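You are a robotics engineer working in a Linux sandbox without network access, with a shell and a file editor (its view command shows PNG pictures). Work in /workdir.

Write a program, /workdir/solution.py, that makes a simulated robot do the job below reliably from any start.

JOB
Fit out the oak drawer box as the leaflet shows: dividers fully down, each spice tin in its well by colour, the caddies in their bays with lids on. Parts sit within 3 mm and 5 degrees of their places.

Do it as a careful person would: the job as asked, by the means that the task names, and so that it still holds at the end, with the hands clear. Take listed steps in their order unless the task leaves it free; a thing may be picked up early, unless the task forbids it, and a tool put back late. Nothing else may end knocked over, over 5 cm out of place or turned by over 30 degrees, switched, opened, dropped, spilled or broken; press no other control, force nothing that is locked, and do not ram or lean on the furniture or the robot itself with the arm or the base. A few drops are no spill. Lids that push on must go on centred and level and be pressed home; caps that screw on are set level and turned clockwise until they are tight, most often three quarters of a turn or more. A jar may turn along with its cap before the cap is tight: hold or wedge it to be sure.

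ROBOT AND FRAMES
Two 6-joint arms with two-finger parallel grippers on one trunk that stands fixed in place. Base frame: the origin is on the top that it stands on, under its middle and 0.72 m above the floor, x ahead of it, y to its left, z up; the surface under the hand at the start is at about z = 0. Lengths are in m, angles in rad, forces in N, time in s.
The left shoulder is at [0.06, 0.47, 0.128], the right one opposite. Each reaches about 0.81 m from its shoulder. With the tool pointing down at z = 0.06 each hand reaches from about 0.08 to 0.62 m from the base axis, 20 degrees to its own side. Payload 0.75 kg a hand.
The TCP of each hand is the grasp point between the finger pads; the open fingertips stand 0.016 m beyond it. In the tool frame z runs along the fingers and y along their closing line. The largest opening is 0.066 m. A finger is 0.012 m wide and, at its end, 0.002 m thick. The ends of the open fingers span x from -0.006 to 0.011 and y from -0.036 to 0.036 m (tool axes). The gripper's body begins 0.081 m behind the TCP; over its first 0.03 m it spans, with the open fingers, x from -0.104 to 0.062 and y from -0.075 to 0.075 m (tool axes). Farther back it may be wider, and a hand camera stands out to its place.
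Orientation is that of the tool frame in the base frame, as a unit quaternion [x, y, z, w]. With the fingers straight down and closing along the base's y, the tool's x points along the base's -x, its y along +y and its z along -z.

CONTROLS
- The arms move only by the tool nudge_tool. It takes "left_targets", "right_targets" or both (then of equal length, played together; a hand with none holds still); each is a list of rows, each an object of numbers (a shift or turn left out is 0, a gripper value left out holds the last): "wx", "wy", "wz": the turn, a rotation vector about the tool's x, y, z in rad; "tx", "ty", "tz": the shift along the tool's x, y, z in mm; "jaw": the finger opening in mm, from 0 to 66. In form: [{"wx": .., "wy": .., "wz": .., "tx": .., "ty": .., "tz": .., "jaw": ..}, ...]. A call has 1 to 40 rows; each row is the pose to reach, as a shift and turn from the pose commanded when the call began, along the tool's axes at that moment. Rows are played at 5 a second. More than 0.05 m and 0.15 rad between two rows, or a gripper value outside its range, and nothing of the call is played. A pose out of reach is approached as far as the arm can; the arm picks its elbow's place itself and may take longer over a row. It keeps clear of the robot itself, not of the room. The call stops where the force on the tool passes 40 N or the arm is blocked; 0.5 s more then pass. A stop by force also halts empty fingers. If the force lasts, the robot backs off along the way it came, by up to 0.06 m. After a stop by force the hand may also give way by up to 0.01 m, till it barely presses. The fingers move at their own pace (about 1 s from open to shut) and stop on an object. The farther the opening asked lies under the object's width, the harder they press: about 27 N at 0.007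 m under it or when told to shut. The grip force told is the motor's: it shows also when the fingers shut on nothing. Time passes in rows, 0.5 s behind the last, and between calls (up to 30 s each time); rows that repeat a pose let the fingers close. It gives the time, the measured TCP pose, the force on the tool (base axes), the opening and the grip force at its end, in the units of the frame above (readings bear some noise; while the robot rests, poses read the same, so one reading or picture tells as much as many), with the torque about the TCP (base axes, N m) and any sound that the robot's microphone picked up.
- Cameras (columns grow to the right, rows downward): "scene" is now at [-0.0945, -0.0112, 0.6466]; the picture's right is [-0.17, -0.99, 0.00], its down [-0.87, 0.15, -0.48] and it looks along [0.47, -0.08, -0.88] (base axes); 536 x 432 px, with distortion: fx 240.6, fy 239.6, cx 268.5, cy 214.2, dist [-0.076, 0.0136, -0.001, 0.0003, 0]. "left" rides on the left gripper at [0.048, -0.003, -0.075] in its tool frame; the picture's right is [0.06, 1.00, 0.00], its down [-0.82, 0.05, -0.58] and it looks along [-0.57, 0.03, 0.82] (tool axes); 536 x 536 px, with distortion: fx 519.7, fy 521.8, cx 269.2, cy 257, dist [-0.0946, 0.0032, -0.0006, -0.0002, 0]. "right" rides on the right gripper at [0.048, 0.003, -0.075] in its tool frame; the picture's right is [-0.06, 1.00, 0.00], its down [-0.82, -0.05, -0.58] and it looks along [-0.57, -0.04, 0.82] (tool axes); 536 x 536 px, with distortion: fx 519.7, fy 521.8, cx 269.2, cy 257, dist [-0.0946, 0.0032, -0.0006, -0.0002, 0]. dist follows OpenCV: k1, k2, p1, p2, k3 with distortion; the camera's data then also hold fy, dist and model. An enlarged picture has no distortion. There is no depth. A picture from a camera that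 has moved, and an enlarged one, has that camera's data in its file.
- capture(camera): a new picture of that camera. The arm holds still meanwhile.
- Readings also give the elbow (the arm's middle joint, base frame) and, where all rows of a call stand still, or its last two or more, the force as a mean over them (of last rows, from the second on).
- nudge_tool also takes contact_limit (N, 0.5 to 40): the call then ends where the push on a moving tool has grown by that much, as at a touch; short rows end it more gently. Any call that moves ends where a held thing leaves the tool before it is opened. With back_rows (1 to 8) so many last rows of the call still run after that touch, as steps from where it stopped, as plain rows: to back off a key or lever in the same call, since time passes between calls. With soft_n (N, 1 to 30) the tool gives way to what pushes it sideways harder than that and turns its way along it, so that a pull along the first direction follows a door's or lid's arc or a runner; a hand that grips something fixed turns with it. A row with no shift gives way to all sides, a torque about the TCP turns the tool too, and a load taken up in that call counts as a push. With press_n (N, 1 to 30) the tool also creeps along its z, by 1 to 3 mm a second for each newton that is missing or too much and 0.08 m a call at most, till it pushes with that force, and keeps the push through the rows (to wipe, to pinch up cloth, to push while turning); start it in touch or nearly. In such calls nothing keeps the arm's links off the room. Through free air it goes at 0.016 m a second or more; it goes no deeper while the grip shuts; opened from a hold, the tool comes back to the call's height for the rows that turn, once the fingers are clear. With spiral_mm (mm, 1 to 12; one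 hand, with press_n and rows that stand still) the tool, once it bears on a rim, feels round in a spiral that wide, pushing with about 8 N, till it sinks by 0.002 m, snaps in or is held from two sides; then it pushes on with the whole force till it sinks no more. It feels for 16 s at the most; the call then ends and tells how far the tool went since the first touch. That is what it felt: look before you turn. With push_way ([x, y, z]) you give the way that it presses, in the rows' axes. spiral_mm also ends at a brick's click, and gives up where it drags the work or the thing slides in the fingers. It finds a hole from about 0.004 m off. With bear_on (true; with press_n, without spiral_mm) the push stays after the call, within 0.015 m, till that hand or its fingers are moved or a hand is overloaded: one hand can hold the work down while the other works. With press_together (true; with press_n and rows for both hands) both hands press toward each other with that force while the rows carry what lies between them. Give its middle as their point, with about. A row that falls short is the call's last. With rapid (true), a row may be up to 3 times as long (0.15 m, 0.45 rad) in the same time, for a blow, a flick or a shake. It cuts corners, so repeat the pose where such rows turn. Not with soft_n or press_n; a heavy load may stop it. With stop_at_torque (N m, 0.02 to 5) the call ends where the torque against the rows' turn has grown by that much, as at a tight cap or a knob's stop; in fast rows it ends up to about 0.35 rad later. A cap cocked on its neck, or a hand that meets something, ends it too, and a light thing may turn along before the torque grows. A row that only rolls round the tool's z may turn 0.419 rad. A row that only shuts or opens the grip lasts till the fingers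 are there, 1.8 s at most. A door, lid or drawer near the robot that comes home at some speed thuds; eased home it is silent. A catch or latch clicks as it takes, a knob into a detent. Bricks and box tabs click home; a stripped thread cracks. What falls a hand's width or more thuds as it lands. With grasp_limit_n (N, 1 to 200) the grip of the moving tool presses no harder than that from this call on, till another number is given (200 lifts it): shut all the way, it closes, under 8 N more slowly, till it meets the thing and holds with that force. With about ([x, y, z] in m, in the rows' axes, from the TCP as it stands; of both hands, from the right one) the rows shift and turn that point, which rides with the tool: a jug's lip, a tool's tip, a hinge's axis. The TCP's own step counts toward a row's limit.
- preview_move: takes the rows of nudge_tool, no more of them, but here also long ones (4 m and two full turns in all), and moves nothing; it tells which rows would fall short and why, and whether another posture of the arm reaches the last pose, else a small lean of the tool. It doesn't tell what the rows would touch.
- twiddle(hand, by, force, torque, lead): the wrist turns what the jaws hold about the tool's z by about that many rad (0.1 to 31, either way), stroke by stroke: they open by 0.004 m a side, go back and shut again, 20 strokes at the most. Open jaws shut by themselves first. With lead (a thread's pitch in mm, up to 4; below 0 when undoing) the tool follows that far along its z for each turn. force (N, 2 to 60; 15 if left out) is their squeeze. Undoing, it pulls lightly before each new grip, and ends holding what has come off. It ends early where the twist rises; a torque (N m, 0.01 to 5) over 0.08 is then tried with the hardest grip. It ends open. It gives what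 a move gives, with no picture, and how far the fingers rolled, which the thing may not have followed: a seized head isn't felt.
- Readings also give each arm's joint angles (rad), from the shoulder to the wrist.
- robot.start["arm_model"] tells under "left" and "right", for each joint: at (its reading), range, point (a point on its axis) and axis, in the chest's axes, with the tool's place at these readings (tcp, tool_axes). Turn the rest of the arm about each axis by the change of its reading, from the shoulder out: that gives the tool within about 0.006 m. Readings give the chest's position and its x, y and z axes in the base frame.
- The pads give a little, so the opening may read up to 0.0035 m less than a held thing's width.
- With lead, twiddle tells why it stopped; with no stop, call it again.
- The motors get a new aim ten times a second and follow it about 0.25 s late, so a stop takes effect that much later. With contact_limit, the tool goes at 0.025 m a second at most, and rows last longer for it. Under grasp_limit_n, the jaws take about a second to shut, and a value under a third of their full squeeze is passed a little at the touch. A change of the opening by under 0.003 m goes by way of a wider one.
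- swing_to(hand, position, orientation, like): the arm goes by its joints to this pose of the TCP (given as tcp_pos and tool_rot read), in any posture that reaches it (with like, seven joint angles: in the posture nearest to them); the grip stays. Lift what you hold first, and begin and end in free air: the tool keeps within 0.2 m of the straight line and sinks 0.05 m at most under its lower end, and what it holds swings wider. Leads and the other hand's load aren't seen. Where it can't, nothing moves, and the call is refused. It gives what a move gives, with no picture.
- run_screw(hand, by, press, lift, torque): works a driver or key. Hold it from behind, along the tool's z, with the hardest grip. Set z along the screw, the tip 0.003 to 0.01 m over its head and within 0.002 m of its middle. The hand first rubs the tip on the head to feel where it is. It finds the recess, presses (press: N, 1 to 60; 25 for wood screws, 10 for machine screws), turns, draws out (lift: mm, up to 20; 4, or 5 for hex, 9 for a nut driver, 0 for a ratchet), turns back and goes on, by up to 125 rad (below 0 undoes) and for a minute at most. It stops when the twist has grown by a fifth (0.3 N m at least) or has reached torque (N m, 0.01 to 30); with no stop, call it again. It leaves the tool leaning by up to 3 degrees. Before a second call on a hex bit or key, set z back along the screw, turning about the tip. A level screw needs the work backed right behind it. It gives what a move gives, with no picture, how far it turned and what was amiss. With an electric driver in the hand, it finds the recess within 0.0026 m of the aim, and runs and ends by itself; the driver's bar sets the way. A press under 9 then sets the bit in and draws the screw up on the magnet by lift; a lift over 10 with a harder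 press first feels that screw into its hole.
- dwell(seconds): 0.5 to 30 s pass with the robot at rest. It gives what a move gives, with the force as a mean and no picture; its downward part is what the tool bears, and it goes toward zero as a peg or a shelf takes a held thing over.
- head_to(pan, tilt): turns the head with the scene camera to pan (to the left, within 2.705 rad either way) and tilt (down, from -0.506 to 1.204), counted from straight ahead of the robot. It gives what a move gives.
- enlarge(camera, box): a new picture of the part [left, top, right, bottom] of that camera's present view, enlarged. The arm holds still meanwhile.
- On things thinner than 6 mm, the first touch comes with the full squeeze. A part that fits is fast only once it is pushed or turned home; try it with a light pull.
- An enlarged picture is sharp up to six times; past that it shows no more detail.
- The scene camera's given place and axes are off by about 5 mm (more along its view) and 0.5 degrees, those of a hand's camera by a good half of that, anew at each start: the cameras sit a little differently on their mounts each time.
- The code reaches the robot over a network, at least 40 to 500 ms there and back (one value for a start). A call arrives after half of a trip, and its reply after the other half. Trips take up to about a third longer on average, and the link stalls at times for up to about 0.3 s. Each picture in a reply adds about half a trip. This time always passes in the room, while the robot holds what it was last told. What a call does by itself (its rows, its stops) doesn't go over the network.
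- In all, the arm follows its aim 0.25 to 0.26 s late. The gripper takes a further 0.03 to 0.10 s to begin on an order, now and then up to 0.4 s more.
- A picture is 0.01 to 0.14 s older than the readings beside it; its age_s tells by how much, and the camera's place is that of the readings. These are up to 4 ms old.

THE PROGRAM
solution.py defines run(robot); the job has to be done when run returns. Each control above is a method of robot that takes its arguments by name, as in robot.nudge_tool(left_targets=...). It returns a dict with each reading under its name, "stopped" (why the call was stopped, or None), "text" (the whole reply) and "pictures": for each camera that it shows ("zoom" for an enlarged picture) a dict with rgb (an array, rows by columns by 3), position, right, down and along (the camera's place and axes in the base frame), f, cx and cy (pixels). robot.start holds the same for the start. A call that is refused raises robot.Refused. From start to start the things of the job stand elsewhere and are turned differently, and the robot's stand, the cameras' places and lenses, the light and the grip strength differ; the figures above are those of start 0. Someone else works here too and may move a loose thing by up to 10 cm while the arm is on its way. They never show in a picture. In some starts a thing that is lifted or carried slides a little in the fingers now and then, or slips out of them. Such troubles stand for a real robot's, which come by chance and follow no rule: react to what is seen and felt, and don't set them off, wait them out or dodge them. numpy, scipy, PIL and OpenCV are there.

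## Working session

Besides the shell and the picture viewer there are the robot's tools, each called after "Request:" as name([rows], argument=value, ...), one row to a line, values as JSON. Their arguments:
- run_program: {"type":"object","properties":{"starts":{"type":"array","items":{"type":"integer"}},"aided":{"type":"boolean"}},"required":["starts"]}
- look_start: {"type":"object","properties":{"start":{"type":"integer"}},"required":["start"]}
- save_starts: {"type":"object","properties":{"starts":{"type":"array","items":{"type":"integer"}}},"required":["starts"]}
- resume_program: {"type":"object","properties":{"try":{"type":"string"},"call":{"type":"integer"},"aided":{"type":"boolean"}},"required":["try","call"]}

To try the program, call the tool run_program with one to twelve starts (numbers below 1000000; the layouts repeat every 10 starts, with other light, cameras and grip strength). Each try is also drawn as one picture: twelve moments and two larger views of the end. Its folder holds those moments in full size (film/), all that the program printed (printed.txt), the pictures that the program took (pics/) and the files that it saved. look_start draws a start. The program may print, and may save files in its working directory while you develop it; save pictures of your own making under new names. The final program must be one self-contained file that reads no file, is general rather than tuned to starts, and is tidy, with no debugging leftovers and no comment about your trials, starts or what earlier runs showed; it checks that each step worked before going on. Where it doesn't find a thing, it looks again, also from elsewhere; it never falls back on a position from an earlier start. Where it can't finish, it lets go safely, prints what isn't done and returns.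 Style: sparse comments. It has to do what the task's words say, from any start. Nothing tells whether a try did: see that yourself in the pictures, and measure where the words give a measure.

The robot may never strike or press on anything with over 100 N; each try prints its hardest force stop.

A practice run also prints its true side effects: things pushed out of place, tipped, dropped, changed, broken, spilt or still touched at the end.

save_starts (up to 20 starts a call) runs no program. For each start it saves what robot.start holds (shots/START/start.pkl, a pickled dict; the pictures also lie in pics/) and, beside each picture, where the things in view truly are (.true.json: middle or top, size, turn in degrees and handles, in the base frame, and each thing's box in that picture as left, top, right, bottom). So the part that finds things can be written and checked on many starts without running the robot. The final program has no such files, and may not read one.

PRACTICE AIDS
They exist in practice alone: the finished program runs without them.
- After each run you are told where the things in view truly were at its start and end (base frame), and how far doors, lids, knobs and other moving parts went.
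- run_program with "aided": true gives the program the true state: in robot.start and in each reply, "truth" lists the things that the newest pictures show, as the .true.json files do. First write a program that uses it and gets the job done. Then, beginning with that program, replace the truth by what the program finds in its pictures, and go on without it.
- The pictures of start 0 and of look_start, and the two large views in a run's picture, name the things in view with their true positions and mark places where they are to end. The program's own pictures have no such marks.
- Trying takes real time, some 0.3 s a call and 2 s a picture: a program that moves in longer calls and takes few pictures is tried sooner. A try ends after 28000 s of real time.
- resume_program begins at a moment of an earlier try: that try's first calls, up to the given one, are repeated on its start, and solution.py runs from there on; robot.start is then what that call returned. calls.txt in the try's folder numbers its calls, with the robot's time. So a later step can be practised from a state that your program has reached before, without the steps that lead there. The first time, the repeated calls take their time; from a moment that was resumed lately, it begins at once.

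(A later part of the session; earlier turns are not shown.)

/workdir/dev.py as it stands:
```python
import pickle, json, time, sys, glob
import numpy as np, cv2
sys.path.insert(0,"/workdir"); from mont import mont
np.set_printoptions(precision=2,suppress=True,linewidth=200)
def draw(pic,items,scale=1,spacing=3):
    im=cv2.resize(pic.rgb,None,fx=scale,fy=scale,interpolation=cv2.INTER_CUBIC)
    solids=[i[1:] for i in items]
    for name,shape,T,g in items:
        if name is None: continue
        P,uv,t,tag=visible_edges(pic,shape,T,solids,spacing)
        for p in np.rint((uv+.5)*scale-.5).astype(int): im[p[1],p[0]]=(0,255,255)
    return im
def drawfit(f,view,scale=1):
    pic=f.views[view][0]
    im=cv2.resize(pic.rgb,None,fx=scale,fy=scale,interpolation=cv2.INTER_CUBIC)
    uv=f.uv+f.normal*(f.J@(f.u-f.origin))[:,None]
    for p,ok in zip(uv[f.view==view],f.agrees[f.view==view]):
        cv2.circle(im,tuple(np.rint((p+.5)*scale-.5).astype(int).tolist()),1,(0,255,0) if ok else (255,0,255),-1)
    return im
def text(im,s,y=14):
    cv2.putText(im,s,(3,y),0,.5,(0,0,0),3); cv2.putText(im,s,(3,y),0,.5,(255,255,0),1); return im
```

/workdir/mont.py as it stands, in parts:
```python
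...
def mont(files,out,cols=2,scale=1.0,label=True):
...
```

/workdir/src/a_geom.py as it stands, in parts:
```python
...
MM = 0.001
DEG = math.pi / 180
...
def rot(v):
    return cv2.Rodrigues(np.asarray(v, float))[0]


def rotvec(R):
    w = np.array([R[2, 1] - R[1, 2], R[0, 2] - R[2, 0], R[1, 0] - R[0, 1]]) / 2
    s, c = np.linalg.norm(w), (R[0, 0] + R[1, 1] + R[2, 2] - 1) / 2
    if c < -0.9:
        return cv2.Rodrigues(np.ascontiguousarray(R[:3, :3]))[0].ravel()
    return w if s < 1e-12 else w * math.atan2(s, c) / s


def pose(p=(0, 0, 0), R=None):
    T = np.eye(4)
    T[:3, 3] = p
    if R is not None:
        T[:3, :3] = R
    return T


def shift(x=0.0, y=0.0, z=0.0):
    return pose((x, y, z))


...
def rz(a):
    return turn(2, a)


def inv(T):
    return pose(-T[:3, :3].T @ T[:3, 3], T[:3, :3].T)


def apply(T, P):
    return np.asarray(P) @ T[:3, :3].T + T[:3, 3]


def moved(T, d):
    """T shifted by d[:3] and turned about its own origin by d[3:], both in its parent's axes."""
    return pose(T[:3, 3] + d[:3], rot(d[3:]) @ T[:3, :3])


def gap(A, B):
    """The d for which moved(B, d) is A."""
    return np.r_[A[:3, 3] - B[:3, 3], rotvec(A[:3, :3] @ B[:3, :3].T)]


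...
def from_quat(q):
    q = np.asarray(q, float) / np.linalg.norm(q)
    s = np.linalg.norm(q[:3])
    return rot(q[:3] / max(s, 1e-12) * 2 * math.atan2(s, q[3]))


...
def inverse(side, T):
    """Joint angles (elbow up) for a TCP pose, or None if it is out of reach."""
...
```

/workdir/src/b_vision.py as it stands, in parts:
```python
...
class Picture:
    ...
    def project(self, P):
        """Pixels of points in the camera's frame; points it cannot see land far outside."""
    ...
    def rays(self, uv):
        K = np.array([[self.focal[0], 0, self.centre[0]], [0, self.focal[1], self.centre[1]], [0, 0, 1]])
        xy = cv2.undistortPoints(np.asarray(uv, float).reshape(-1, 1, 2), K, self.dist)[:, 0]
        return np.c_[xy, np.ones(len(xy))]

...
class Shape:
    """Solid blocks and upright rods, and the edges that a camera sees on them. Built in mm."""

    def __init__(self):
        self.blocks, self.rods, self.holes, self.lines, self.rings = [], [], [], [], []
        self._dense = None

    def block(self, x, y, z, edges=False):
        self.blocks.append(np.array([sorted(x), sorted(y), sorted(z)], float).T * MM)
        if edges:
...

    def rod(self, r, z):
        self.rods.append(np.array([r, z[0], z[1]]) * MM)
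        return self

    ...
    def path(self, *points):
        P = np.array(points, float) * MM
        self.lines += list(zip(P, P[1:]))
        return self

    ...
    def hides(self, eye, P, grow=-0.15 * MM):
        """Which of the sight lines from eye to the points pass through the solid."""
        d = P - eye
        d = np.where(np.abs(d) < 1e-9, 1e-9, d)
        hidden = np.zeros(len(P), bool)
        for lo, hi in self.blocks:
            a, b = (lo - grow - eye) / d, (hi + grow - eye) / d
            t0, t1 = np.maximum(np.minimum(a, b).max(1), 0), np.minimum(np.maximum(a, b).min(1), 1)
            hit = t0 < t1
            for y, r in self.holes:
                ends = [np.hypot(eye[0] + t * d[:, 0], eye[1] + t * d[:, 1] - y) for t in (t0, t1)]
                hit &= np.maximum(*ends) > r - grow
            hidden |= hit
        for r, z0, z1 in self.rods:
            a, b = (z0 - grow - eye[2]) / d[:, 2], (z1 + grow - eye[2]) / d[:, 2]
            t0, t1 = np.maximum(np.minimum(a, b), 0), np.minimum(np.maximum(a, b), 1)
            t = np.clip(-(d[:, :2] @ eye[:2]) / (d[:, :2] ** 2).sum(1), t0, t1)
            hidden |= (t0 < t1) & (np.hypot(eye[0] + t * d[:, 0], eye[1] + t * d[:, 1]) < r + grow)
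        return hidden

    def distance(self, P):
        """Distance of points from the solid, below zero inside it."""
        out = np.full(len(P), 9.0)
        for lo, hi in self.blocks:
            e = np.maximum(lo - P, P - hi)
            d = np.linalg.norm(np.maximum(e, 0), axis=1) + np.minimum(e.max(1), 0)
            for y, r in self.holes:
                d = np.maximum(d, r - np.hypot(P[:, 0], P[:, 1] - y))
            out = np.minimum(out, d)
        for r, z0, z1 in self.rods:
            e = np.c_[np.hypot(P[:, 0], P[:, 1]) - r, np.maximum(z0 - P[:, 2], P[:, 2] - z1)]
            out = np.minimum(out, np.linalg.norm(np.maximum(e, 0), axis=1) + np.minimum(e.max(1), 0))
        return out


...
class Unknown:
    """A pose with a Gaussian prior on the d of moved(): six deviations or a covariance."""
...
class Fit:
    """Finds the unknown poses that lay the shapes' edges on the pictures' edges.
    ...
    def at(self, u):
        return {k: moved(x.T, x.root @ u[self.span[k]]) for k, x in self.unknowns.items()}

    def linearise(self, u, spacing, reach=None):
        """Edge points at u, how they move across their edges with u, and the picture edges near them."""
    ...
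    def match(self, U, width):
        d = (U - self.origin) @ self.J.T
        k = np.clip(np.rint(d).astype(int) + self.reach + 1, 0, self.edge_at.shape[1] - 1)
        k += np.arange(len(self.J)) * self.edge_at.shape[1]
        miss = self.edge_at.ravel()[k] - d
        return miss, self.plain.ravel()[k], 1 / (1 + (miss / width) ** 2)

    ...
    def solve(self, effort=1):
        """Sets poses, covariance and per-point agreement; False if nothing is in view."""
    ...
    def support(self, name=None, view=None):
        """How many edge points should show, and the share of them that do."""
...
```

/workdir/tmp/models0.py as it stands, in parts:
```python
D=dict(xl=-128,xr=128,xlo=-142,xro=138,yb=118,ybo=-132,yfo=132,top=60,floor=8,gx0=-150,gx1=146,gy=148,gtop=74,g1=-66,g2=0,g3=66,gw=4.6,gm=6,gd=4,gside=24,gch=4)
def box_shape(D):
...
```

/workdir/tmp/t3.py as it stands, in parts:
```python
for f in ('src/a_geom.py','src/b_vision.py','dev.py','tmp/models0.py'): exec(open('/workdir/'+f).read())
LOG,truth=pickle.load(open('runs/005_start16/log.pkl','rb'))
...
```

View /workdir/tmp/a.png

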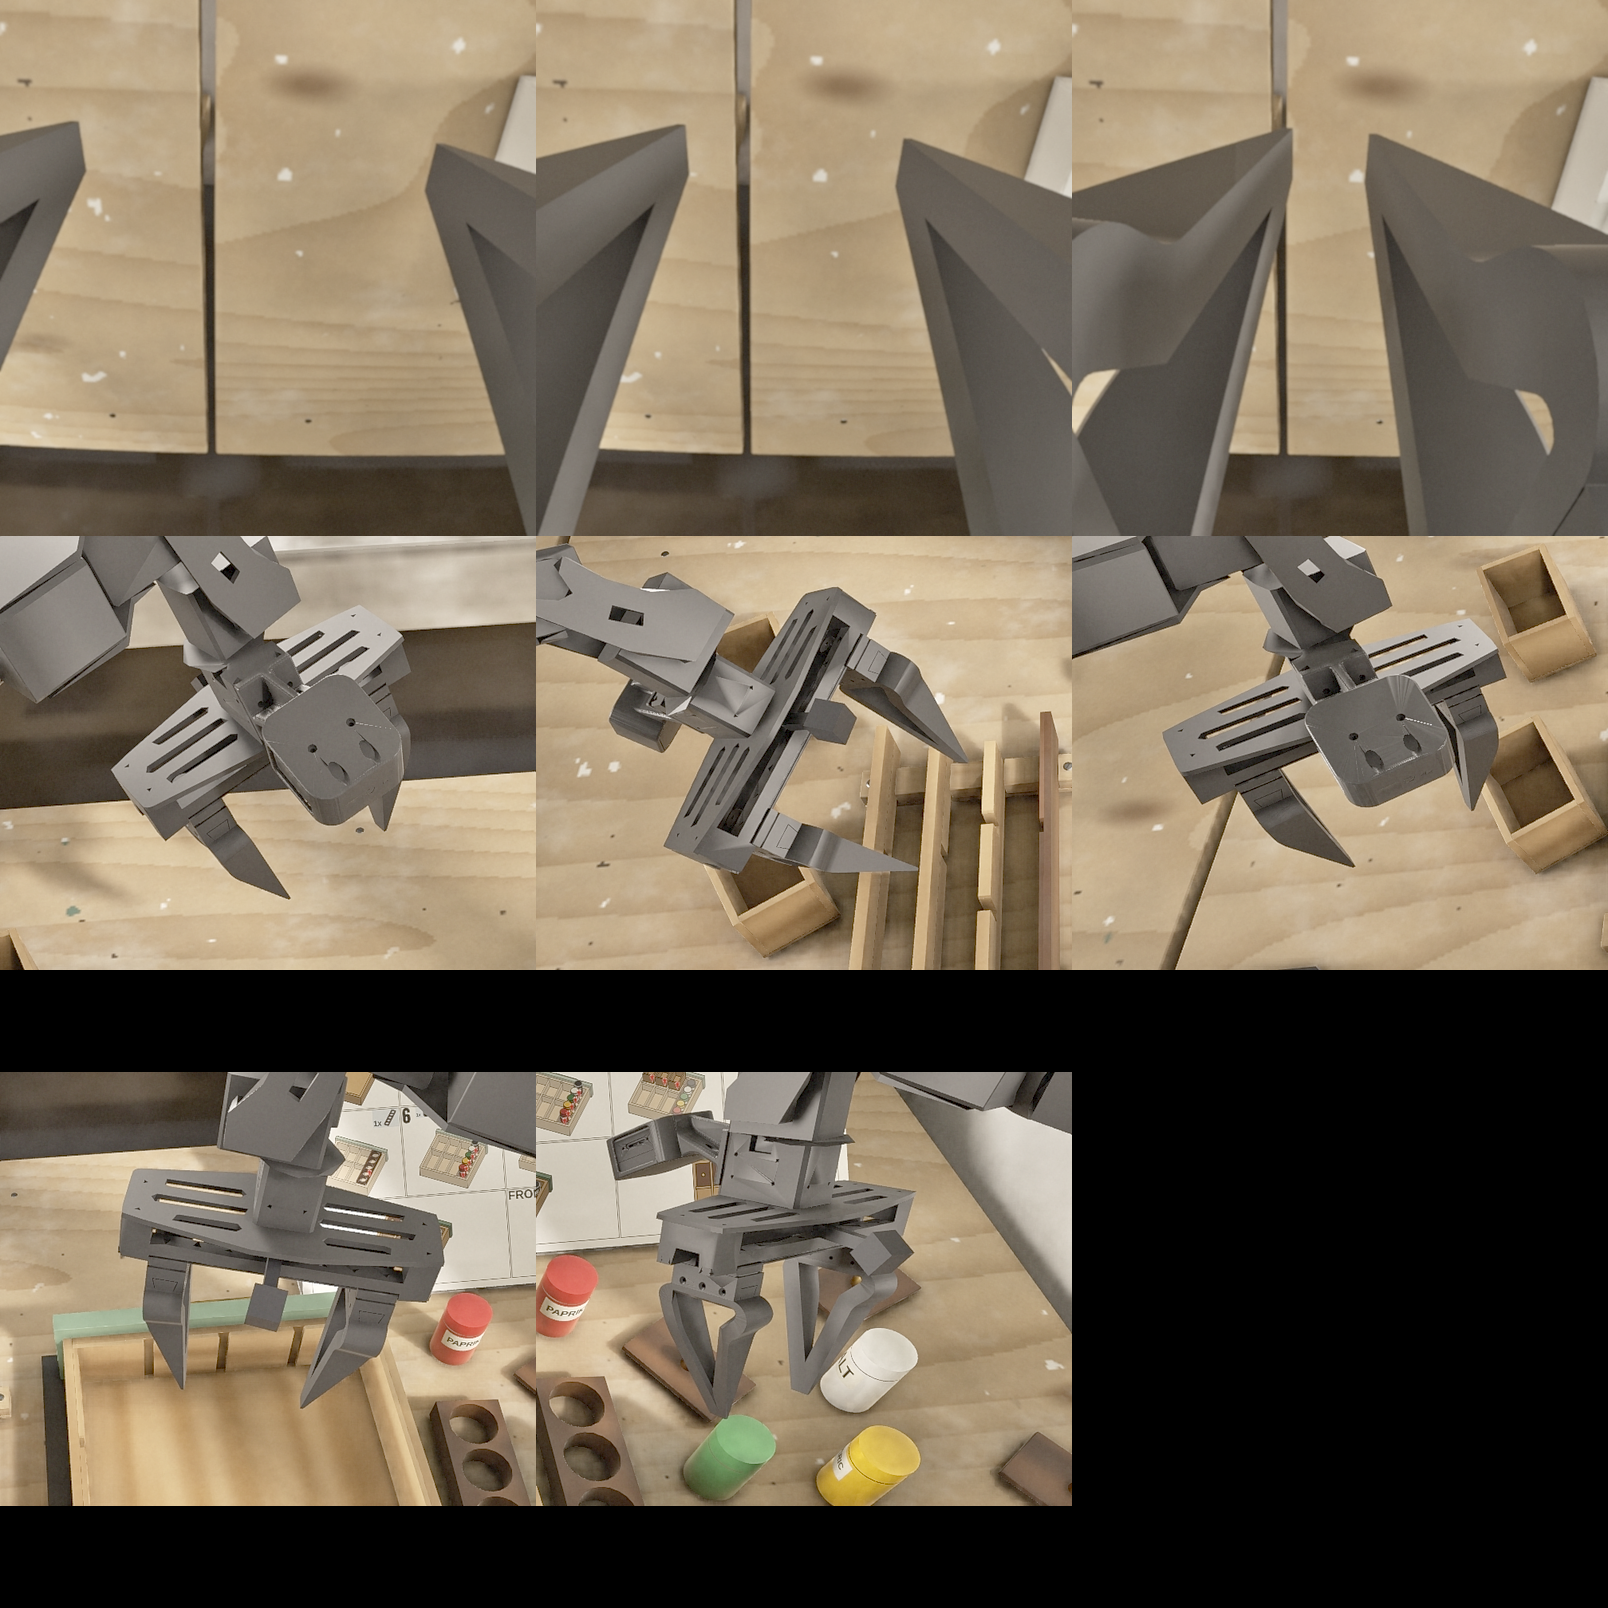

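```bash
cd /workdir && python3 - <<'EOF'
s=open('src/b_vision.py').read()
s=s.replace('''"""Solid blocks and upright rods, and''','''"""Solid blocks, wedges and upright rods, and''')
s=s.replace('''self.blocks, self.rods, self.holes, self.lines, self.rings = [], [], [], [], []
''','''self.blocks, self.wedges, self.rods, self.holes = [], [], [], []
        self.lines, self.rings = [], []
''')
s=s.replace('''    def rod(self, r, z):''','''    def wedge(self, corners):
        self.wedges.append(np.unique(ConvexHull(np.array(corners, float) * MM).equations.round(6), axis=0))
        return self

    def rod(self, r, z):''')
s=s.replace('''            hidden |= hit
''','''            hidden |= hit
        for planes in self.wedges:
            rate = d @ planes[:, :3].T + 1e-12
            t = (grow - planes[:, 3] - planes[:, :3] @ eye) / rate
            hidden |= np.where(rate < 0, t, 0).max(1, initial=0) < np.where(rate > 0, t, 1).min(1, initial=1)
''')
s=s.replace('''            out = np.minimum(out, d)
''','''            out = np.minimum(out, d)
        for planes in self.wedges:
            out = np.minimum(out, (P @ planes[:, :3].T + planes[:, 3]).max(1))
''')
open('src/b_vision.py','w').write(s)
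s=open('src/a_geom.py').read()
s=s.replace("import numpy as np\n","import numpy as np\nfrom scipy.spatial import ConvexHull\n",1)
open('src/a_geom.py','w').write(s)
EOF
cat >> dev.py <<'EOF'
def point_at(shape,tags,eye):
    k=np.floor(tags).astype(int); t=tags-k; out=np.zeros((len(k),3)); nl=len(shape.lines); nr=len(shape.rings)
    if nl:
        L=np.array(shape.lines); m=k<nl; out[m]=L[k[m],0]+t[m,None]*(L[k[m],1]-L[k[m],0])
    for i,(r,y,z) in enumerate(shape.rings):
        m=k==nl+i; out[m]=np.c_[r*np.cos(2*np.pi*t[m]),y+r*np.sin(2*np.pi*t[m]),z+0*t[m]]
    for i,(r,z0,z1) in enumerate(shape.rods):
        sp=math.acos(min(1,r/math.hypot(*eye[:2])))
        for j,a in enumerate(math.atan2(eye[1],eye[0])+np.array([-sp,sp])):
            m=k==nl+nr+2*i+j; out[m]=np.c_[r*math.cos(a)+0*t[m],r*math.sin(a)+0*t[m],z0+t[m]*(z1-z0)]
    return out
def adjust(fits,SH,build,D,free,widths,prior=3.):
    """SH: dict name->shape used by layouts; build(D)->dict"""
    D0=dict(D)
    for width in widths:
        SH.update(build(D)); alt=[build({**D,k:D[k]+.01}) for k in free]
        A=np.eye(len(free))/prior**2; b=np.array([D0[k]-D[k] for k in free])/prior**2; keep=[]; tot=[]
        for f in fits:
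            if not f.linearise(f.u,6,int(4*width+4)): continue
            miss,plain,close=[x[0] for x in f.match(f.u[None],width)]
            w=plain*close**2/width**2; G=np.zeros((len(w),len(free))); st=f.at(f.u)
            for v,(pic,lay) in enumerate(f.views):
                for name,shape,T,_ in lay(st):
                    m=(f.view==v)&(f.names==name)
                    key=[k for k in alt[0] if SH[k] is shape]
                    if name is None or not m.any() or not key: continue
                    eye=inv(T)[:3,3]; u0=pic.project(apply(T,point_at(shape,f.tags[m],eye)))
                    for j,a in enumerate(alt): G[m,j]=((pic.project(apply(T,point_at(a[key[0]],f.tags[m],eye)))-u0)*f.normal[m]).sum(1)/.01
            H=f.J.T@(w[:,None]*f.J)+np.eye(f.size); C=f.J.T@(w[:,None]*G); g=f.J.T@(w*miss)-f.u
            A+=G.T@(w[:,None]*G)-C.T@np.linalg.solve(H,C); b+=G.T@(w*miss)-C.T@np.linalg.solve(H,g); keep.append((f,H,C,g)); tot.append(np.mean((abs(miss)<1)&(plain>.1)))
        d=np.linalg.solve(A,b)
        for k,x in zip(free,d): D[k]+=x
        for f,H,C,g in keep: f.u=f.u+np.linalg.solve(H,g-C@d)
    SH.update(build(D))
    print('agree',np.mean(tot).round(3),' '.join(f'{k}={D[k]:.2f}({s:.2f})' for k,s in zip(free,np.sqrt(np.diag(np.linalg.inv(A))))))
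def tool(read,h): return pose(read[h+'_tcp_pos'],from_quat(read[h+'_tool_rot']))
EOF
cat >> tmp/models0.py <<'EOF'
FD=dict(tz=16,tx0=-6,tx1=6,ty=0,tt=1,bx0=-22,bx1=28,by=1,bt=17,bxo0=-22,bxo1=28)
def finger_shapes(D):
    d=type('d',(),D); out={}
    for k,n in ((-1,'f-'),(1,'f+')):
        s=Shape()
        tip=[(d.tx0,k*d.ty,d.tz),(d.tx1,k*d.ty,d.tz),(d.tx1,k*d.tt,d.tz),(d.tx0,k*d.tt,d.tz)]
        base=[(d.bx0,k*d.by,-35),(d.bx1,k*d.by,-35),(d.bxo1,k*d.bt,-35),(d.bxo0,k*d.bt,-35)]
        s.wedge(tip+base).path(*tip[:2])
        for a,b in zip(tip,base): s.path(a,b)
        s.wedge(base+[(x,k*y,-60) for x in(-26,26) for y in (d.by+1,20)]+[(32,k*y,-46) for y in (d.by+1,20)])
        out[n]=s
    return out
EOF
cat > tmp/t4.py <<'EOF'
for f in ('src/a_geom.py','src/b_vision.py','dev.py','tmp/models0.py'): exec(open('/workdir/'+f).read())
SH=finger_shapes(FD); G=-.15e-3
def fingers(T,j): return [('f-',SH['f-'],T@shift(y=-j/2),G),('f+',SH['f+'],T@shift(y=j/2),G)]
Ms={'left':[],'right':[]}; data=[]
for run in ('005_start16','005_start5'):
    LOG,truth=pickle.load(open(f'runs/{run}/log.pkl','rb'))
    pics=[l for l in LOG if l['kind']=='pic']
    for h in Ms:
        L=[l for l in pics if l['cam']==h]
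        for l in L:
            p=l['pics'][h]; Ms[h].append(inv(tool(l['read'],h))@pose(p['position'],np.c_[p['right'],p['down'],p['along']]))
        data.append((h,[(Picture(l['pics'][h]),l['read'][h+'_grip_width']) for l in L[:3]]))
M={}
for h in Ms:
    g=np.array([gap(m,Ms[h][0]) for m in Ms[h]]); M[h]=moved(Ms[h][0],g.mean(0)); M[h]=pose(M[h][:3,3],rot(rotvec(M[h][:3,:3]))); print(h,(M[h][:3,3]*1000).round(2).tolist(),rotvec(M[h][:3,:3]).round(4).tolist(),g.std(0)*1000)
pickle.dump(M,open('tmp/M.pkl','wb'))
fits=[]
for h,ps in data:
    f=Fit({'M':Unknown(M[h],[.003]*3+[.008]*3)},[(p,lambda s,j=j:fingers(inv(s['M']),j)) for p,j in ps]); f.solve(2); f.h=h; fits.append(f)
mont([draw(p,l(f.poses)) for f in fits[:2] for p,l in f.views],'tmp/a.png',3)
EOF
python3 tmp/t4.py
```

```text
left [47.39, -2.86, -74.13] [-0.4901, -0.462, 1.4592] [0.3  0.31 0.28 1.43 1.55 1.4 ]
right [47.65, 2.98, -74.99] [-0.4687, -0.4981, 1.5744] [0.41 0.27 0.23 1.21 1.26 1.87]
```

View /workdir/tmp/a.png

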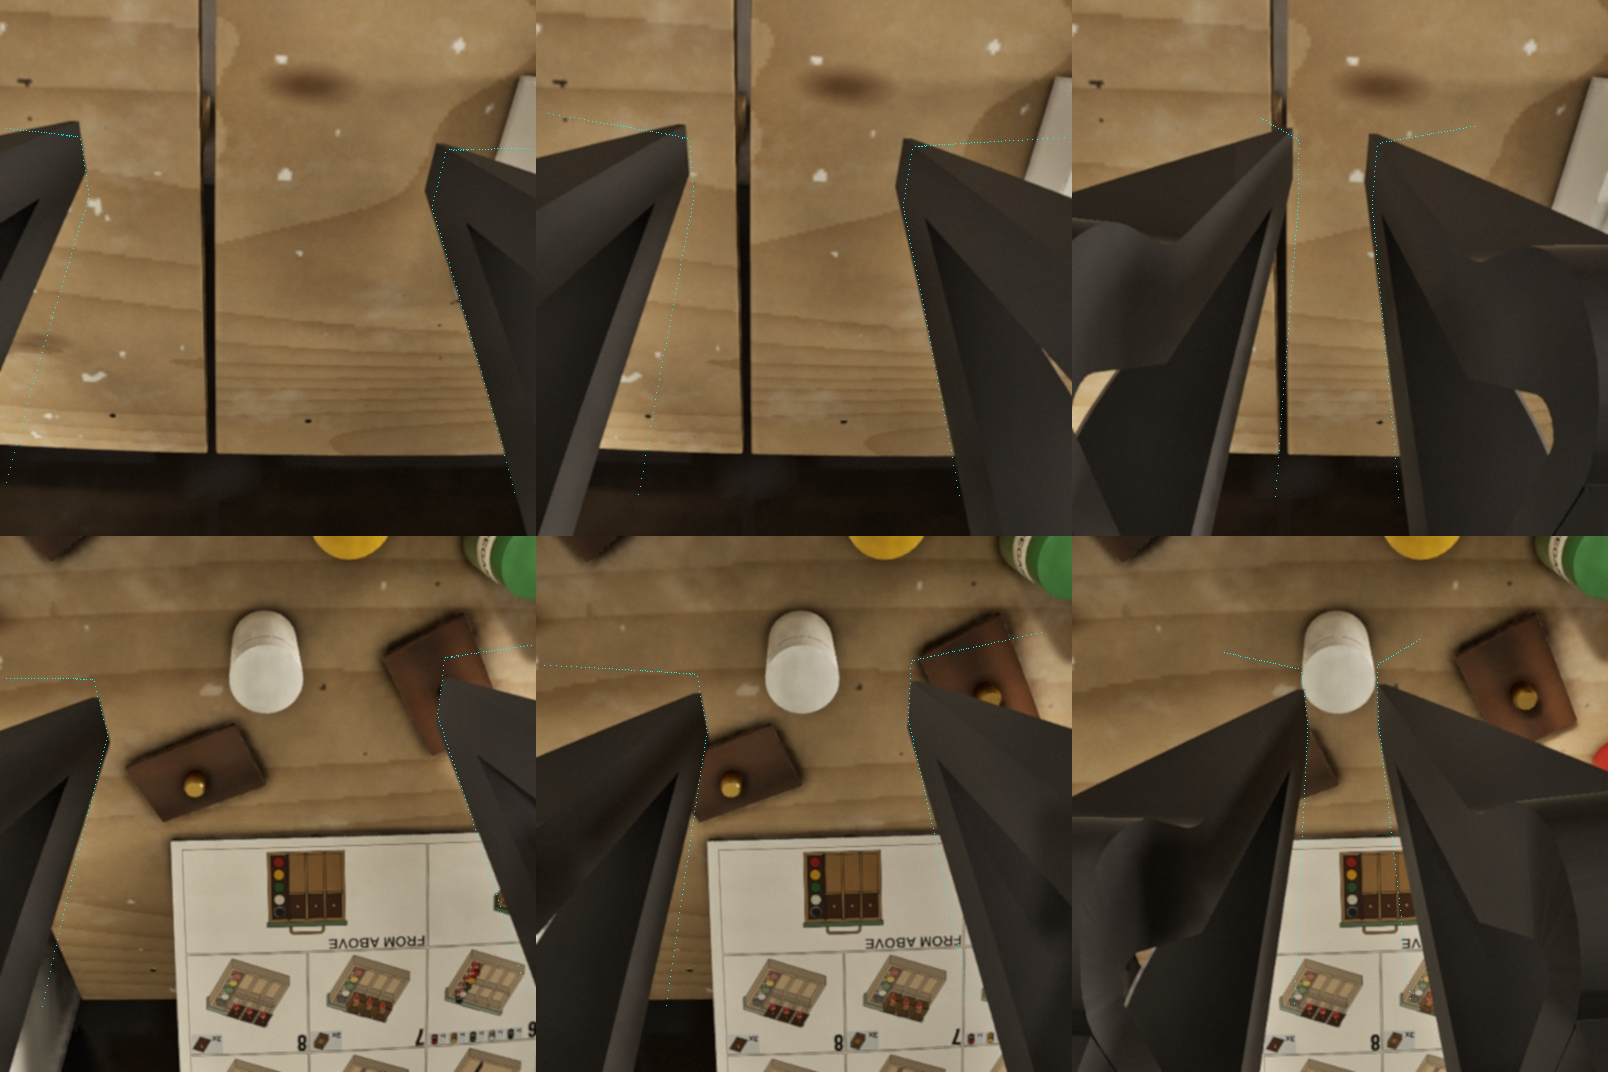

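```bash
cd /workdir && cat > tmp/t5.py <<'EOF'
exec(open('tmp/t4.py').read().split('fits=[]')[0])
from scipy.optimize import least_squares
p=data[0][1][0][0]
obs=[(66,-1,'c1',(78,122)),(66,-1,'c0',(86,170)),(66,1,'c1',(437,143)),(66,1,'c0',(426,190)),(14,-1,'c1',(220,128)),(14,-1,'c0',(220,175)),(14,1,'c1',(297,133)),(14,1,'c0',(293,180)),
(66,-1,'b',(0,372)),(66,1,'b',(524,535)),(14,-1,'b',(140,535)),(14,1,'b',(339,535)),(40,-1,'b',(38,535)),(40,1,'b',(434,535)),
(66,-1,'o',(0,137)),(66,1,'o',(535,175)),(14,-1,'o',(0,191)),(14,1,'o',(535,238)),(40,-1,'o',(0,160)),(40,1,'o',(535,199))]
keys=['tz','tx0','tx1','bx0','by','bt','bxo1']
def res(x):
    d=type('d',(),{**FD,**dict(zip(keys,x))}); Mi=inv(moved(M['left'],x[7:]*[.002,.002,.002,.004,.004,.004])); r=[]
    for j,k,t,uv in obs:
        pr=lambda X,Y,Z:p.project(apply(Mi,np.array([X,k*(Y+j/2),Z])*MM))
        if t[0]=='c': r+=list(pr(d.tx1 if t=='c1' else d.tx0,0,d.tz)-uv)
        else:
            a,b=(pr(d.tx0,0,d.tz),pr(d.bx0,d.by,-35)) if t=='b' else (pr(d.tx1,1.5,d.tz),pr(d.bxo1,d.bt,-35))
            n=(b-a)/np.linalg.norm(b-a); e=uv-a; r.append(n[0]*e[1]-n[1]*e[0])
    return np.r_[r,x[7:]]
s=least_squares(res,np.r_[[FD[k] for k in keys],np.zeros(6)]); print(s.x,np.abs(s.fun).max()); FD.update(dict(zip(keys,s.x))); FD.update(tt=1.5,bx1=FD['bxo1'],bxo0=FD['bx0']); SH.update(finger_shapes(FD))
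for s in range(20):
    d=pickle.load(open(f'shots/{s}/start.pkl','rb'))
    for h in M: data.append((h,[(Picture(d['pictures'][h]),.066)]))
fits=[]
for h,ps in data:
    f=Fit({'M':Unknown(M[h],[.002]*3+[.005]*3)},[(p,lambda s,j=j:fingers(inv(s['M']),j)) for p,j in ps]); f.solve(2); f.h=h; fits.append(f)
def build(D): return finger_shapes({**D,'bx1':D['bxo1'],'bxo0':D['bx0']})
adjust(fits,SH,build,FD,keys+['ty','tt'],[4,3,2,1.5,1])
for f in fits: f.solve(2)
adjust(fits,SH,build,FD,keys+['ty','tt'],[2,1.5,1,1,.7,.7])
for h in M:
    g=np.array([gap(f.at(f.u)['M'],M[h]) for f in fits if f.h==h])*1000; print(g.mean(0),g.std(0))
print(np.array([f.support()[1] for f in fits]))
mont([draw(p,l(f.at(f.u))) for f in fits[:1] for p,l in f.views],'tmp/a.png',3)
EOF
python3 tmp/t5.py
```

```text
left [47.39, -2.86, -74.13] [-0.4901, -0.462, 1.4592] [0.3  0.31 0.28 1.43 1.55 1.4 ]
right [47.65, 2.98, -74.99] [-0.4687, -0.4981, 1.5744] [0.41 0.27 0.23 1.21 1.26 1.87]
[ 20.45   2.32  12.1  -19.6    5.76  90.79   3.48  -0.14   1.26   2.5    0.28   0.17  -0.56] 5.373373578760962
agree 0.625 tz=17.75(0.31) tx0=-0.83(0.31) tx1=9.71(0.31) bx0=-20.21(0.32) by=5.35(0.04) bt=87.60(0.68) bxo1=1.33(0.31) ty=-0.09(0.02) tt=-0.50(0.20)
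agree 0.422 tz=15.45(1.48) tx0=-0.83(0.66) tx1=9.85(0.41) bx0=-20.49(0.33) by=5.28(0.05) bt=87.49(0.66) bxo1=0.66(0.31) ty=-0.51(0.18) tt=-1.65(2.55)
[-0.5   1.25 -0.16 -0.53 -0.2  -1.31] [2.16 1.4  1.72 1.06 2.04 2.4 ]
[ 0.52 -0.75  0.21  1.32  0.21  1.75] [1.47 1.71 1.77 1.13 1.57 2.29]Traceback (most recent call last):
  File "/workdir/tmp/t5.py", line 30, in <module>
    print(np.array([f.support()[1] for f in fits]))
                    ~~~~~~~~~^^
  File "<string>", line 332, in support
IndexError: boolean index did not match indexed array along axis 0; size of axis is 427 but size of corresponding boolean axis is 425
```

View /workdir/tmp/a.png

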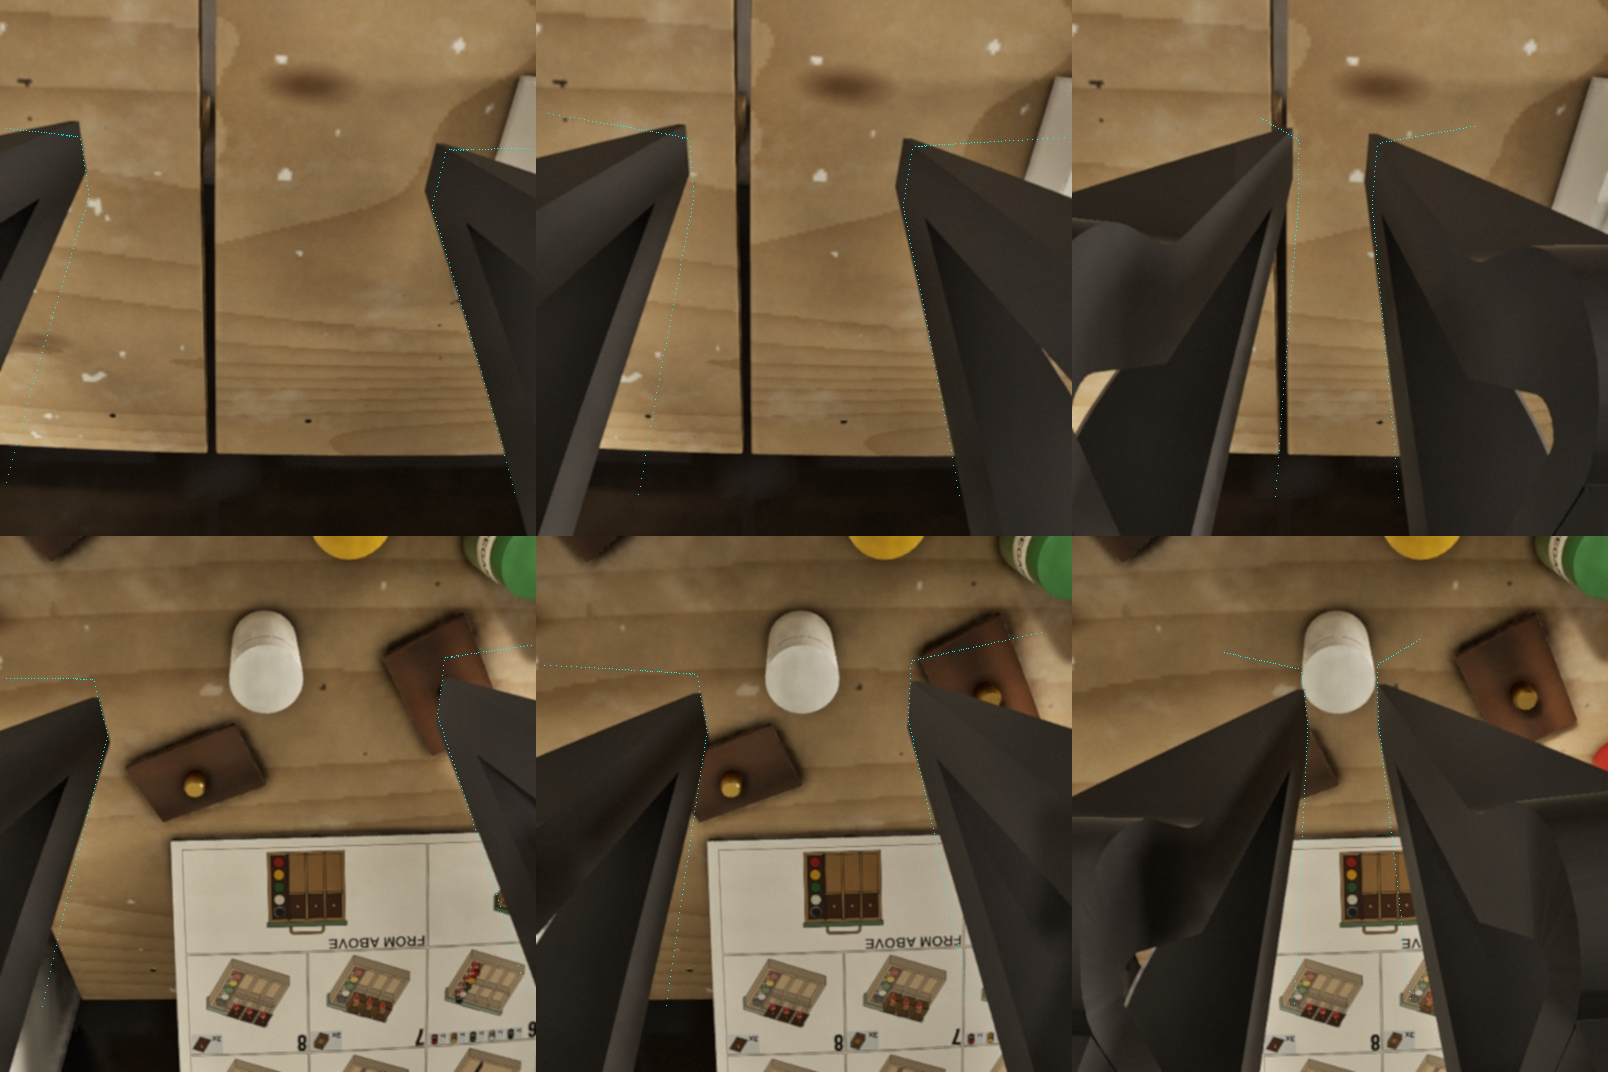

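```bash
cd /workdir && python3 - <<'EOF'
s=open('tmp/t5.py').read()
s=s.replace("pr=lambda X,Y,Z:p.project(apply(Mi,np.array([X,k*(Y+j/2),Z])*MM))","uv=p.rays(uv)[0,:2]*520; pr=lambda X,Y,Z:(lambda c:c[:2]/c[2]*520)(apply(Mi,np.array([X,k*(Y+j/2),Z])*MM))")
s=s.replace("s=least_squares","FD.update(bt=26,bxo1=18,tx0=0,tx1=10,by=5); s=least_squares")
s=s.replace("print(np.array([f.support","[f.solve(2) for f in fits]; print(np.array([f.support")
s=s.replace("keys+['ty','tt']","keys+['ty']")
open('tmp/t5.py','w').write(s)
EOF
python3 tmp/t5.py
```

```text
left [47.39, -2.86, -74.13] [-0.4901, -0.462, 1.4592] [0.3  0.31 0.28 1.43 1.55 1.4 ]
right [47.65, 2.98, -74.99] [-0.4687, -0.4981, 1.5744] [0.41 0.27 0.23 1.21 1.26 1.87]
[ 15.74   2.35  11.93 -17.67   5.33  28.64  20.17  -0.     1.19  -0.     0.2   -0.02  -1.01] 2.800537301010664
agree 0.927 tz=15.94(0.31) tx0=-1.14(0.30) tx1=8.86(0.30) bx0=-19.51(0.32) by=5.06(0.04) bt=24.97(0.17) bxo1=18.67(0.30) ty=-0.05(0.02)
agree 0.943 tz=16.26(0.30) tx0=-1.51(0.30) tx1=8.48(0.30) bx0=-20.00(0.32) by=5.08(0.04) bt=25.30(0.16) bxo1=18.29(0.30) ty=-0.05(0.01)
[-0.73  1.03  0.14 -3.04  0.42 -2.55] [2.18 1.53 2.88 2.77 2.93 2.79]
[ 0.76 -0.38 -0.16  4.14 -0.53  3.29] [1.73 1.9  1.75 2.89 2.82 2.33]
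[0.91 0.89 0.92 0.93 0.98 0.99 0.98 0.99 0.97 0.99 1.   1.   0.98 0.99 0.99 1.   0.99 0.94 0.98 1.   0.94 0.92 0.98 0.99 0.98 1.   0.96 0.93 0.96 0.99 0.96 0.99 0.97 0.99 0.99 1.   0.98 0.95 1.
 0.99 0.98 0.96 0.99 0.99]
```

View /workdir/tmp/a.png

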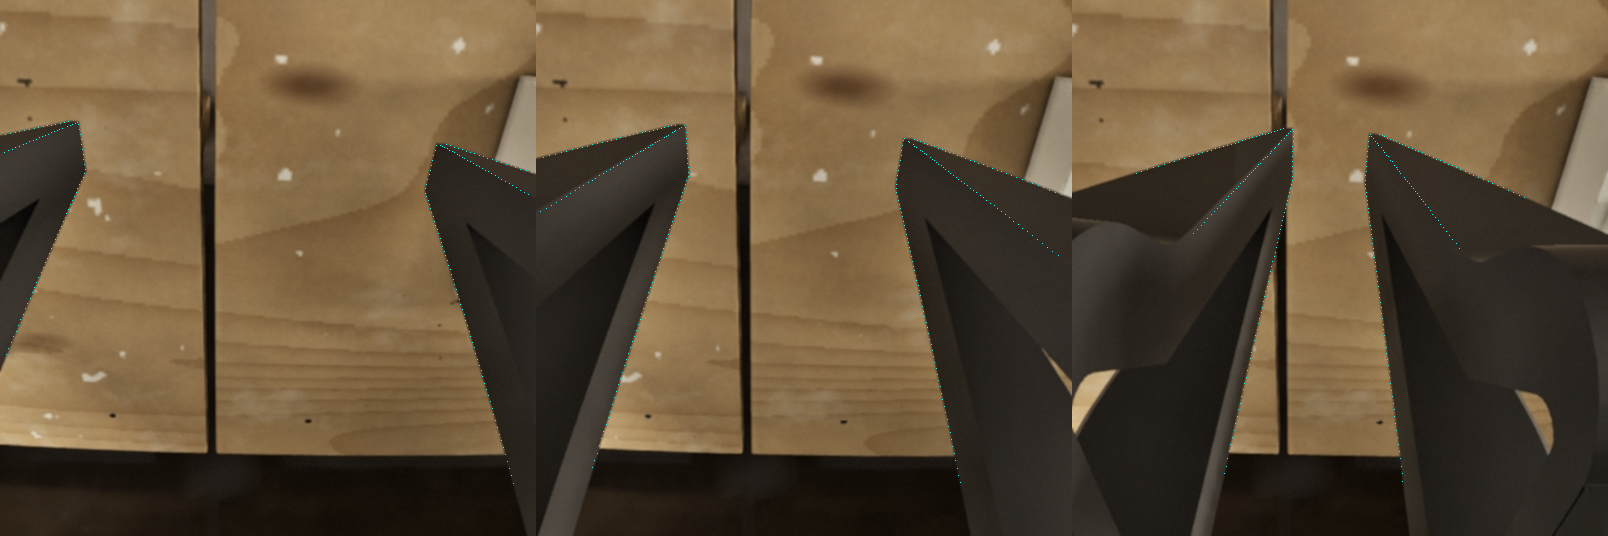

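```bash
cd /workdir && cat >> tmp/models0.py <<'EOF'
FD.update(tz=16.2,tx0=-1.5,tx1=8.5,bx0=-20,bxo0=-20,by=5.1,bt=25.3,bxo1=18.3,bx1=18.3,ty=0,tt=1.5)
D.update(xr=134,xro=148,gx0=-145,gx1=151)
EOF
cat > tmp/t6.py <<'EOF'
for f in ('src/a_geom.py','src/b_vision.py','dev.py','tmp/models0.py'): exec(open('/workdir/'+f).read())
M=pickle.load(open('tmp/M.pkl','rb'))
SH=finger_shapes(FD); G=-.15e-3; SH['box']=box_shape(D)
def fingers(T,j): return [(None,SH['f-'],T@shift(y=-j/2),.001),(None,SH['f+'],T@shift(y=j/2),.001)]
fits=[]; hf=[]
for run in ('005_start16','005_start5'):
    LOG,truth=pickle.load(open(f'runs/{run}/log.pkl','rb'))
    pics=[l for l in LOG if l['kind']=='pic']
    b=truth['oak drawer box'][0]; B=shift(*b['centre'][:2],.002)@rz(b['yaw']*DEG)@shift(-.003,-.023)
    P=[Picture(l['pics']['zoom']) for l in pics[2:6]]
    f=Fit({'B':Unknown(B,[.006]*3+[.01]*3)},[(p,lambda s,p=p:[('box',SH['box'],inv(p.cam)@s['B'],G)]) for p in P]); f.solve(2); fits.append(f)
    print(f.support(),gap(f.poses['B'],B)*1000)
    for h in M:
        L=[l for l in pics if l['cam']==h]
        f=Fit({'M':Unknown(M[h],[.002]*3+[.004]*3)},[(Picture(l['pics'][h]),lambda s,j=l['read'][h+'_grip_width']:[('f',)+x[1:3]+(G,) for x in fingers(inv(s['M']),j)]) for l in L[:3]]); f.solve(2); Mh=f.poses['M']
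        for l in L[4:16]:
            p=Picture(l['pics'][h]); H0=p.cam@inv(M[h]); t=time.time()
            f=Fit({'H':Unknown(H0,[.008]*3+[.05]*3)},[(p,lambda s,Mh=Mh,B=B:[('box',SH['box'],inv(s['H']@Mh)@B,G)]+fingers(inv(Mh),.066))]); f.solve(6)
            print(h,f.support()[0],round(f.support()[1],2),gap(f.poses['H'],H0)*np.r_[[1000]*3,[1/DEG]*3],inverse(h,H0),round(time.time()-t,1)); hf.append(f)
good=[f for f in hf if f.support()[1]>.5]
adjust(fits+good,SH,lambda D:{'box':box_shape({**D,'gx1':D['gx0']+296})},D,[k for k in D if k not in('gx1','g2','gtop','gch')],[3,2,1.5,1,1,.7])
mont([draw(f.views[0][0],f.views[0][1](f.at(f.u))) for f in hf[::4]],'tmp/a.png',4,.75)
EOF
python3 tmp/t6.py
```

```text
(1427, 0.641906096706377) [ 11.33  -6.31 -15.11  12.14 -11.08   6.69]
left 617 0.63 [ 3.96 -0.19 -2.9  -0.13 -0.66 -0.21] [-0.94  0.59  0.82 -0.11  1.85  0.93] 0.2
left 515 0.56 [ 9.26 -1.27 -4.58  0.16  0.88 -0.27] [-0.86  0.37  1.22 -0.26  1.45  0.77] 0.1
left 435 0.66 [10.52 -4.08 -5.63  0.55  1.09 -1.1 ] [-1.04  0.52  0.95 -0.06  1.53  1.26] 0.1
left 580 0.65 [ 3.04  2.62  1.21 -0.89 -1.43 -0.51] [-1.13  0.27  1.04  0.18  1.81  0.9 ] 0.1
left 493 0.7 [ 3.11 -0.22 -3.78  0.06 -0.92 -0.32] [-0.84  0.48  0.95 -0.15  1.57  1.73] 0.1
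left 392 0.67 [ 6.68  1.2   0.21 -1.5  -0.65 -1.41] [-1.2   0.58  0.66  0.16  1.72  1.13] 0.1
left 394 0.7 [  8.17   0.39 -15.86  -3.21  -0.92  -0.9 ] [-0.99  0.56  0.86 -0.22  1.66  0.52] 0.1
left 582 0.56 [ 3.66  1.59  0.07 -0.83 -1.19 -0.35] [-1.02  0.58  0.73 -0.04  1.81  0.89] 0.1
left 478 0.65 [ 2.75  1.7  -0.15 -0.87 -1.37 -0.42] [-1.12  0.43  1.01  0.02  1.8   0.78] 0.1
left 452 0.63 [-0.65 -2.79  4.11  0.03 -1.41  0.01] [-1.11  0.63  0.7  -0.13  1.86  0.03] 0.1
left 447 0.61 [ 0.68  0.53 -0.81 -0.85 -1.42 -0.97] [-1.17  0.14  1.75  0.    0.95  0.82] 0.1
left 527 0.59 [ 3.58  2.34 -1.5  -0.54 -1.25 -0.07] [-0.88  0.39  1.05 -0.3   1.67  0.87] 0.1
right 383 0.64 [ 0.27  8.91  7.86  1.81 -1.66 -0.31] [0.76 0.19 1.57 0.66 1.34 1.62] 0.1
right 409 0.62 [-3.24  9.52  9.67  2.3  -2.13 -0.8 ] [0.62 0.15 1.63 0.68 1.61 0.93] 0.1
right 421 0.68 [ 5.98 -8.92  1.22  5.85  2.94  2.76] [0.93 0.18 1.32 0.21 1.97 0.06] 0.1
right 545 0.66 [-0.05  8.17  6.84  0.92  0.25  1.67] [ 1.17 -0.16  1.75  0.17  1.1   2.43] 0.1
right 499 0.58 [-1.93  6.76  2.73  2.49  1.54  2.12] [1.18 0.13 1.27 0.17 1.74 1.5 ] 0.1
right 380 0.56 [2.8  8.23 3.39 1.22 2.21 0.64] [1.15 0.06 1.62 0.1  1.37 2.  ] 0.1
right 378 0.63 [-2.82  8.38  0.98  2.1   0.47  1.79] [1.06 0.45 1.07 0.31 1.7  2.32] 0.1
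right 471 0.62 [-5.15 -3.17  0.71  1.69  2.62  2.92] [ 1.32 -0.21  1.76 -0.28  1.68  0.29] 0.1
right 391 0.71 [ 5.92 -4.79 -7.68  5.21  1.7   3.05] [ 0.85  0.    1.61  0.    1.51 -0.81] 0.1
right 425 0.57 [-6.76 -0.18  3.7   2.15 -0.24  1.33] [ 0.9  -0.58  2.27  0.1   1.18 -0.01] 0.1
right 459 0.6 [13.03 -4.    5.39  3.28  1.63  1.13] [ 0.99 -0.21  1.94  0.37  0.79  2.24] 0.1
right 430 0.66 [-2.57  8.86  5.43  2.92 -0.94  0.65] [0.9  0.45 1.12 0.56 1.72 1.57] 0.1
(1471, 0.6519374575118967) [ -0.06  -0.96  -5.47 -14.24 -17.31   0.84]
left 491 0.71 [ 2.08 -0.78  9.3  -2.98  2.67 -3.88] [-0.86  0.66  0.69 -0.12  1.91  1.  ] 0.1
left 505 0.69 [ 0.83 -1.48  2.61 -4.48  0.57 -2.99] [-0.77  0.42  1.14 -0.27  1.49  0.84] 0.1
left 361 0.74 [ 7.67 -1.62  2.8  -2.46  3.93 -4.08] [-0.96  0.56  0.89 -0.07  1.57  1.35] 0.1
left 486 0.64 [ 0.7  -0.76  6.9  -1.29  3.36 -4.54] [-1.03  0.28  1.01  0.17  1.8   1.  ] 0.1
left 459 0.71 [ 5.25 -1.13  8.05 -2.76  1.55 -3.99] [-0.76  0.56  0.82 -0.16  1.64  1.8 ] 0.1
left 396 0.64 [-3.31 -2.87  5.39 -0.68  1.98 -4.2 ] [-1.12  0.58  0.66  0.15  1.71  1.21] 0.1
left 378 0.75 [-2.15 -4.28  9.22 -2.75  1.31 -3.25] [-0.92  0.58  0.77 -0.24  1.71  0.59] 0.1
left 423 0.67 [-0.91  6.43 15.97 -0.39  3.   -3.41] [-1.27  0.5   1.23 -0.07  1.22 -0.05] 0.1
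left 457 0.68 [ 2.91 -2.13  8.85 -2.02  2.86 -4.36] [-0.94  0.62  0.65 -0.05  1.85  0.97] 0.1
left 456 0.69 [ 0.72 -1.07  8.81 -1.99  3.33 -3.86] [-1.04  0.45  0.97  0.02  1.82  0.87] 0.1
left 407 0.6 [-0.83 -0.27  3.57 -3.54  2.27 -3.95] [-1.03  0.67  0.63 -0.13  1.9   0.1 ] 0.1
left 416 0.65 [-1.36  1.94  5.17 -1.99  1.46 -1.54] [-1.07  0.15  1.74 -0.04  0.95  0.94] 0.1
right 368 0.68 [ 7.65 -4.42  4.73  0.13  1.37  0.68] [0.42 0.03 1.28 0.69 1.76 1.59] 0.1
right 433 0.59 [ 7.1  -2.72  4.32 -0.78  1.53  0.96] [0.75 0.39 1.17 0.65 1.77 1.3 ] 0.1
right 481 0.78 [ -2.96  -2.95 -19.95   1.82   0.76   0.11] [ 0.91 -0.5   2.12 -0.03  1.23 -0.85] 0.1
right 435 0.65 [ 1.64 -3.56  2.51 -1.46  0.52 -0.43] [ 1.2   0.01  1.78 -0.52  1.43 -0.86] 0.1
right 405 0.76 [  3.85 -10.03  -7.72   1.28   0.57   0.18] [ 1.05 -0.04  1.84 -0.12  1.3   0.01] 0.1
right 423 0.76 [ -0.27 -21.16 -14.47   3.56   1.04   0.52] [ 0.89 -0.09  1.78  0.34  1.35  1.58] 0.1
right 533 0.63 [ 4.04 -4.22 -1.15 -0.66  0.05  0.3 ] [1.07 0.23 1.29 0.15 1.18 2.51] 0.1
right 477 0.65 [ 0.38  0.99  5.2  -1.08  0.21  0.31] [ 1.24  0.2   1.01 -0.04  1.6   2.81] 0.1
right 349 0.63 [ 3.77 -2.85  1.31 -0.59  0.68  0.39] [0.74 0.32 1.18 0.33 1.83 0.44] 0.1
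right 521 0.6 [ 0.37 -9.31  3.95  0.66  0.47  0.5 ] [1.05 0.21 1.2  0.34 1.77 1.66] 0.2
right 482 0.74 [ 2.85 -5.47 -3.59  0.45  0.78  0.35] [ 0.58  0.2   1.34  0.15  1.86 -0.5 ] 0.2
right 482 0.61 [  2.36 -10.86   4.24   1.11   1.06   0.43] [0.84 0.1  1.36 0.34 1.74 1.1 ] 0.1
agree 0.72 xl=-129.13(0.06) xr=130.58(0.06) xlo=-141.54(0.06) xro=142.85(0.07) yb=118.03(0.05) ybo=-130.72(0.06) yfo=130.18(0.05) top=61.81(0.03) floor=7.82(0.04) gx0=-147.87(0.07) gy=148.30(0.06) g1=-66.52(0.05) g3=66.53(0.05) gw=4.32(0.01) gm=5.02(0.04) gd=3.85(0.03) gside=23.30(0.04)
```

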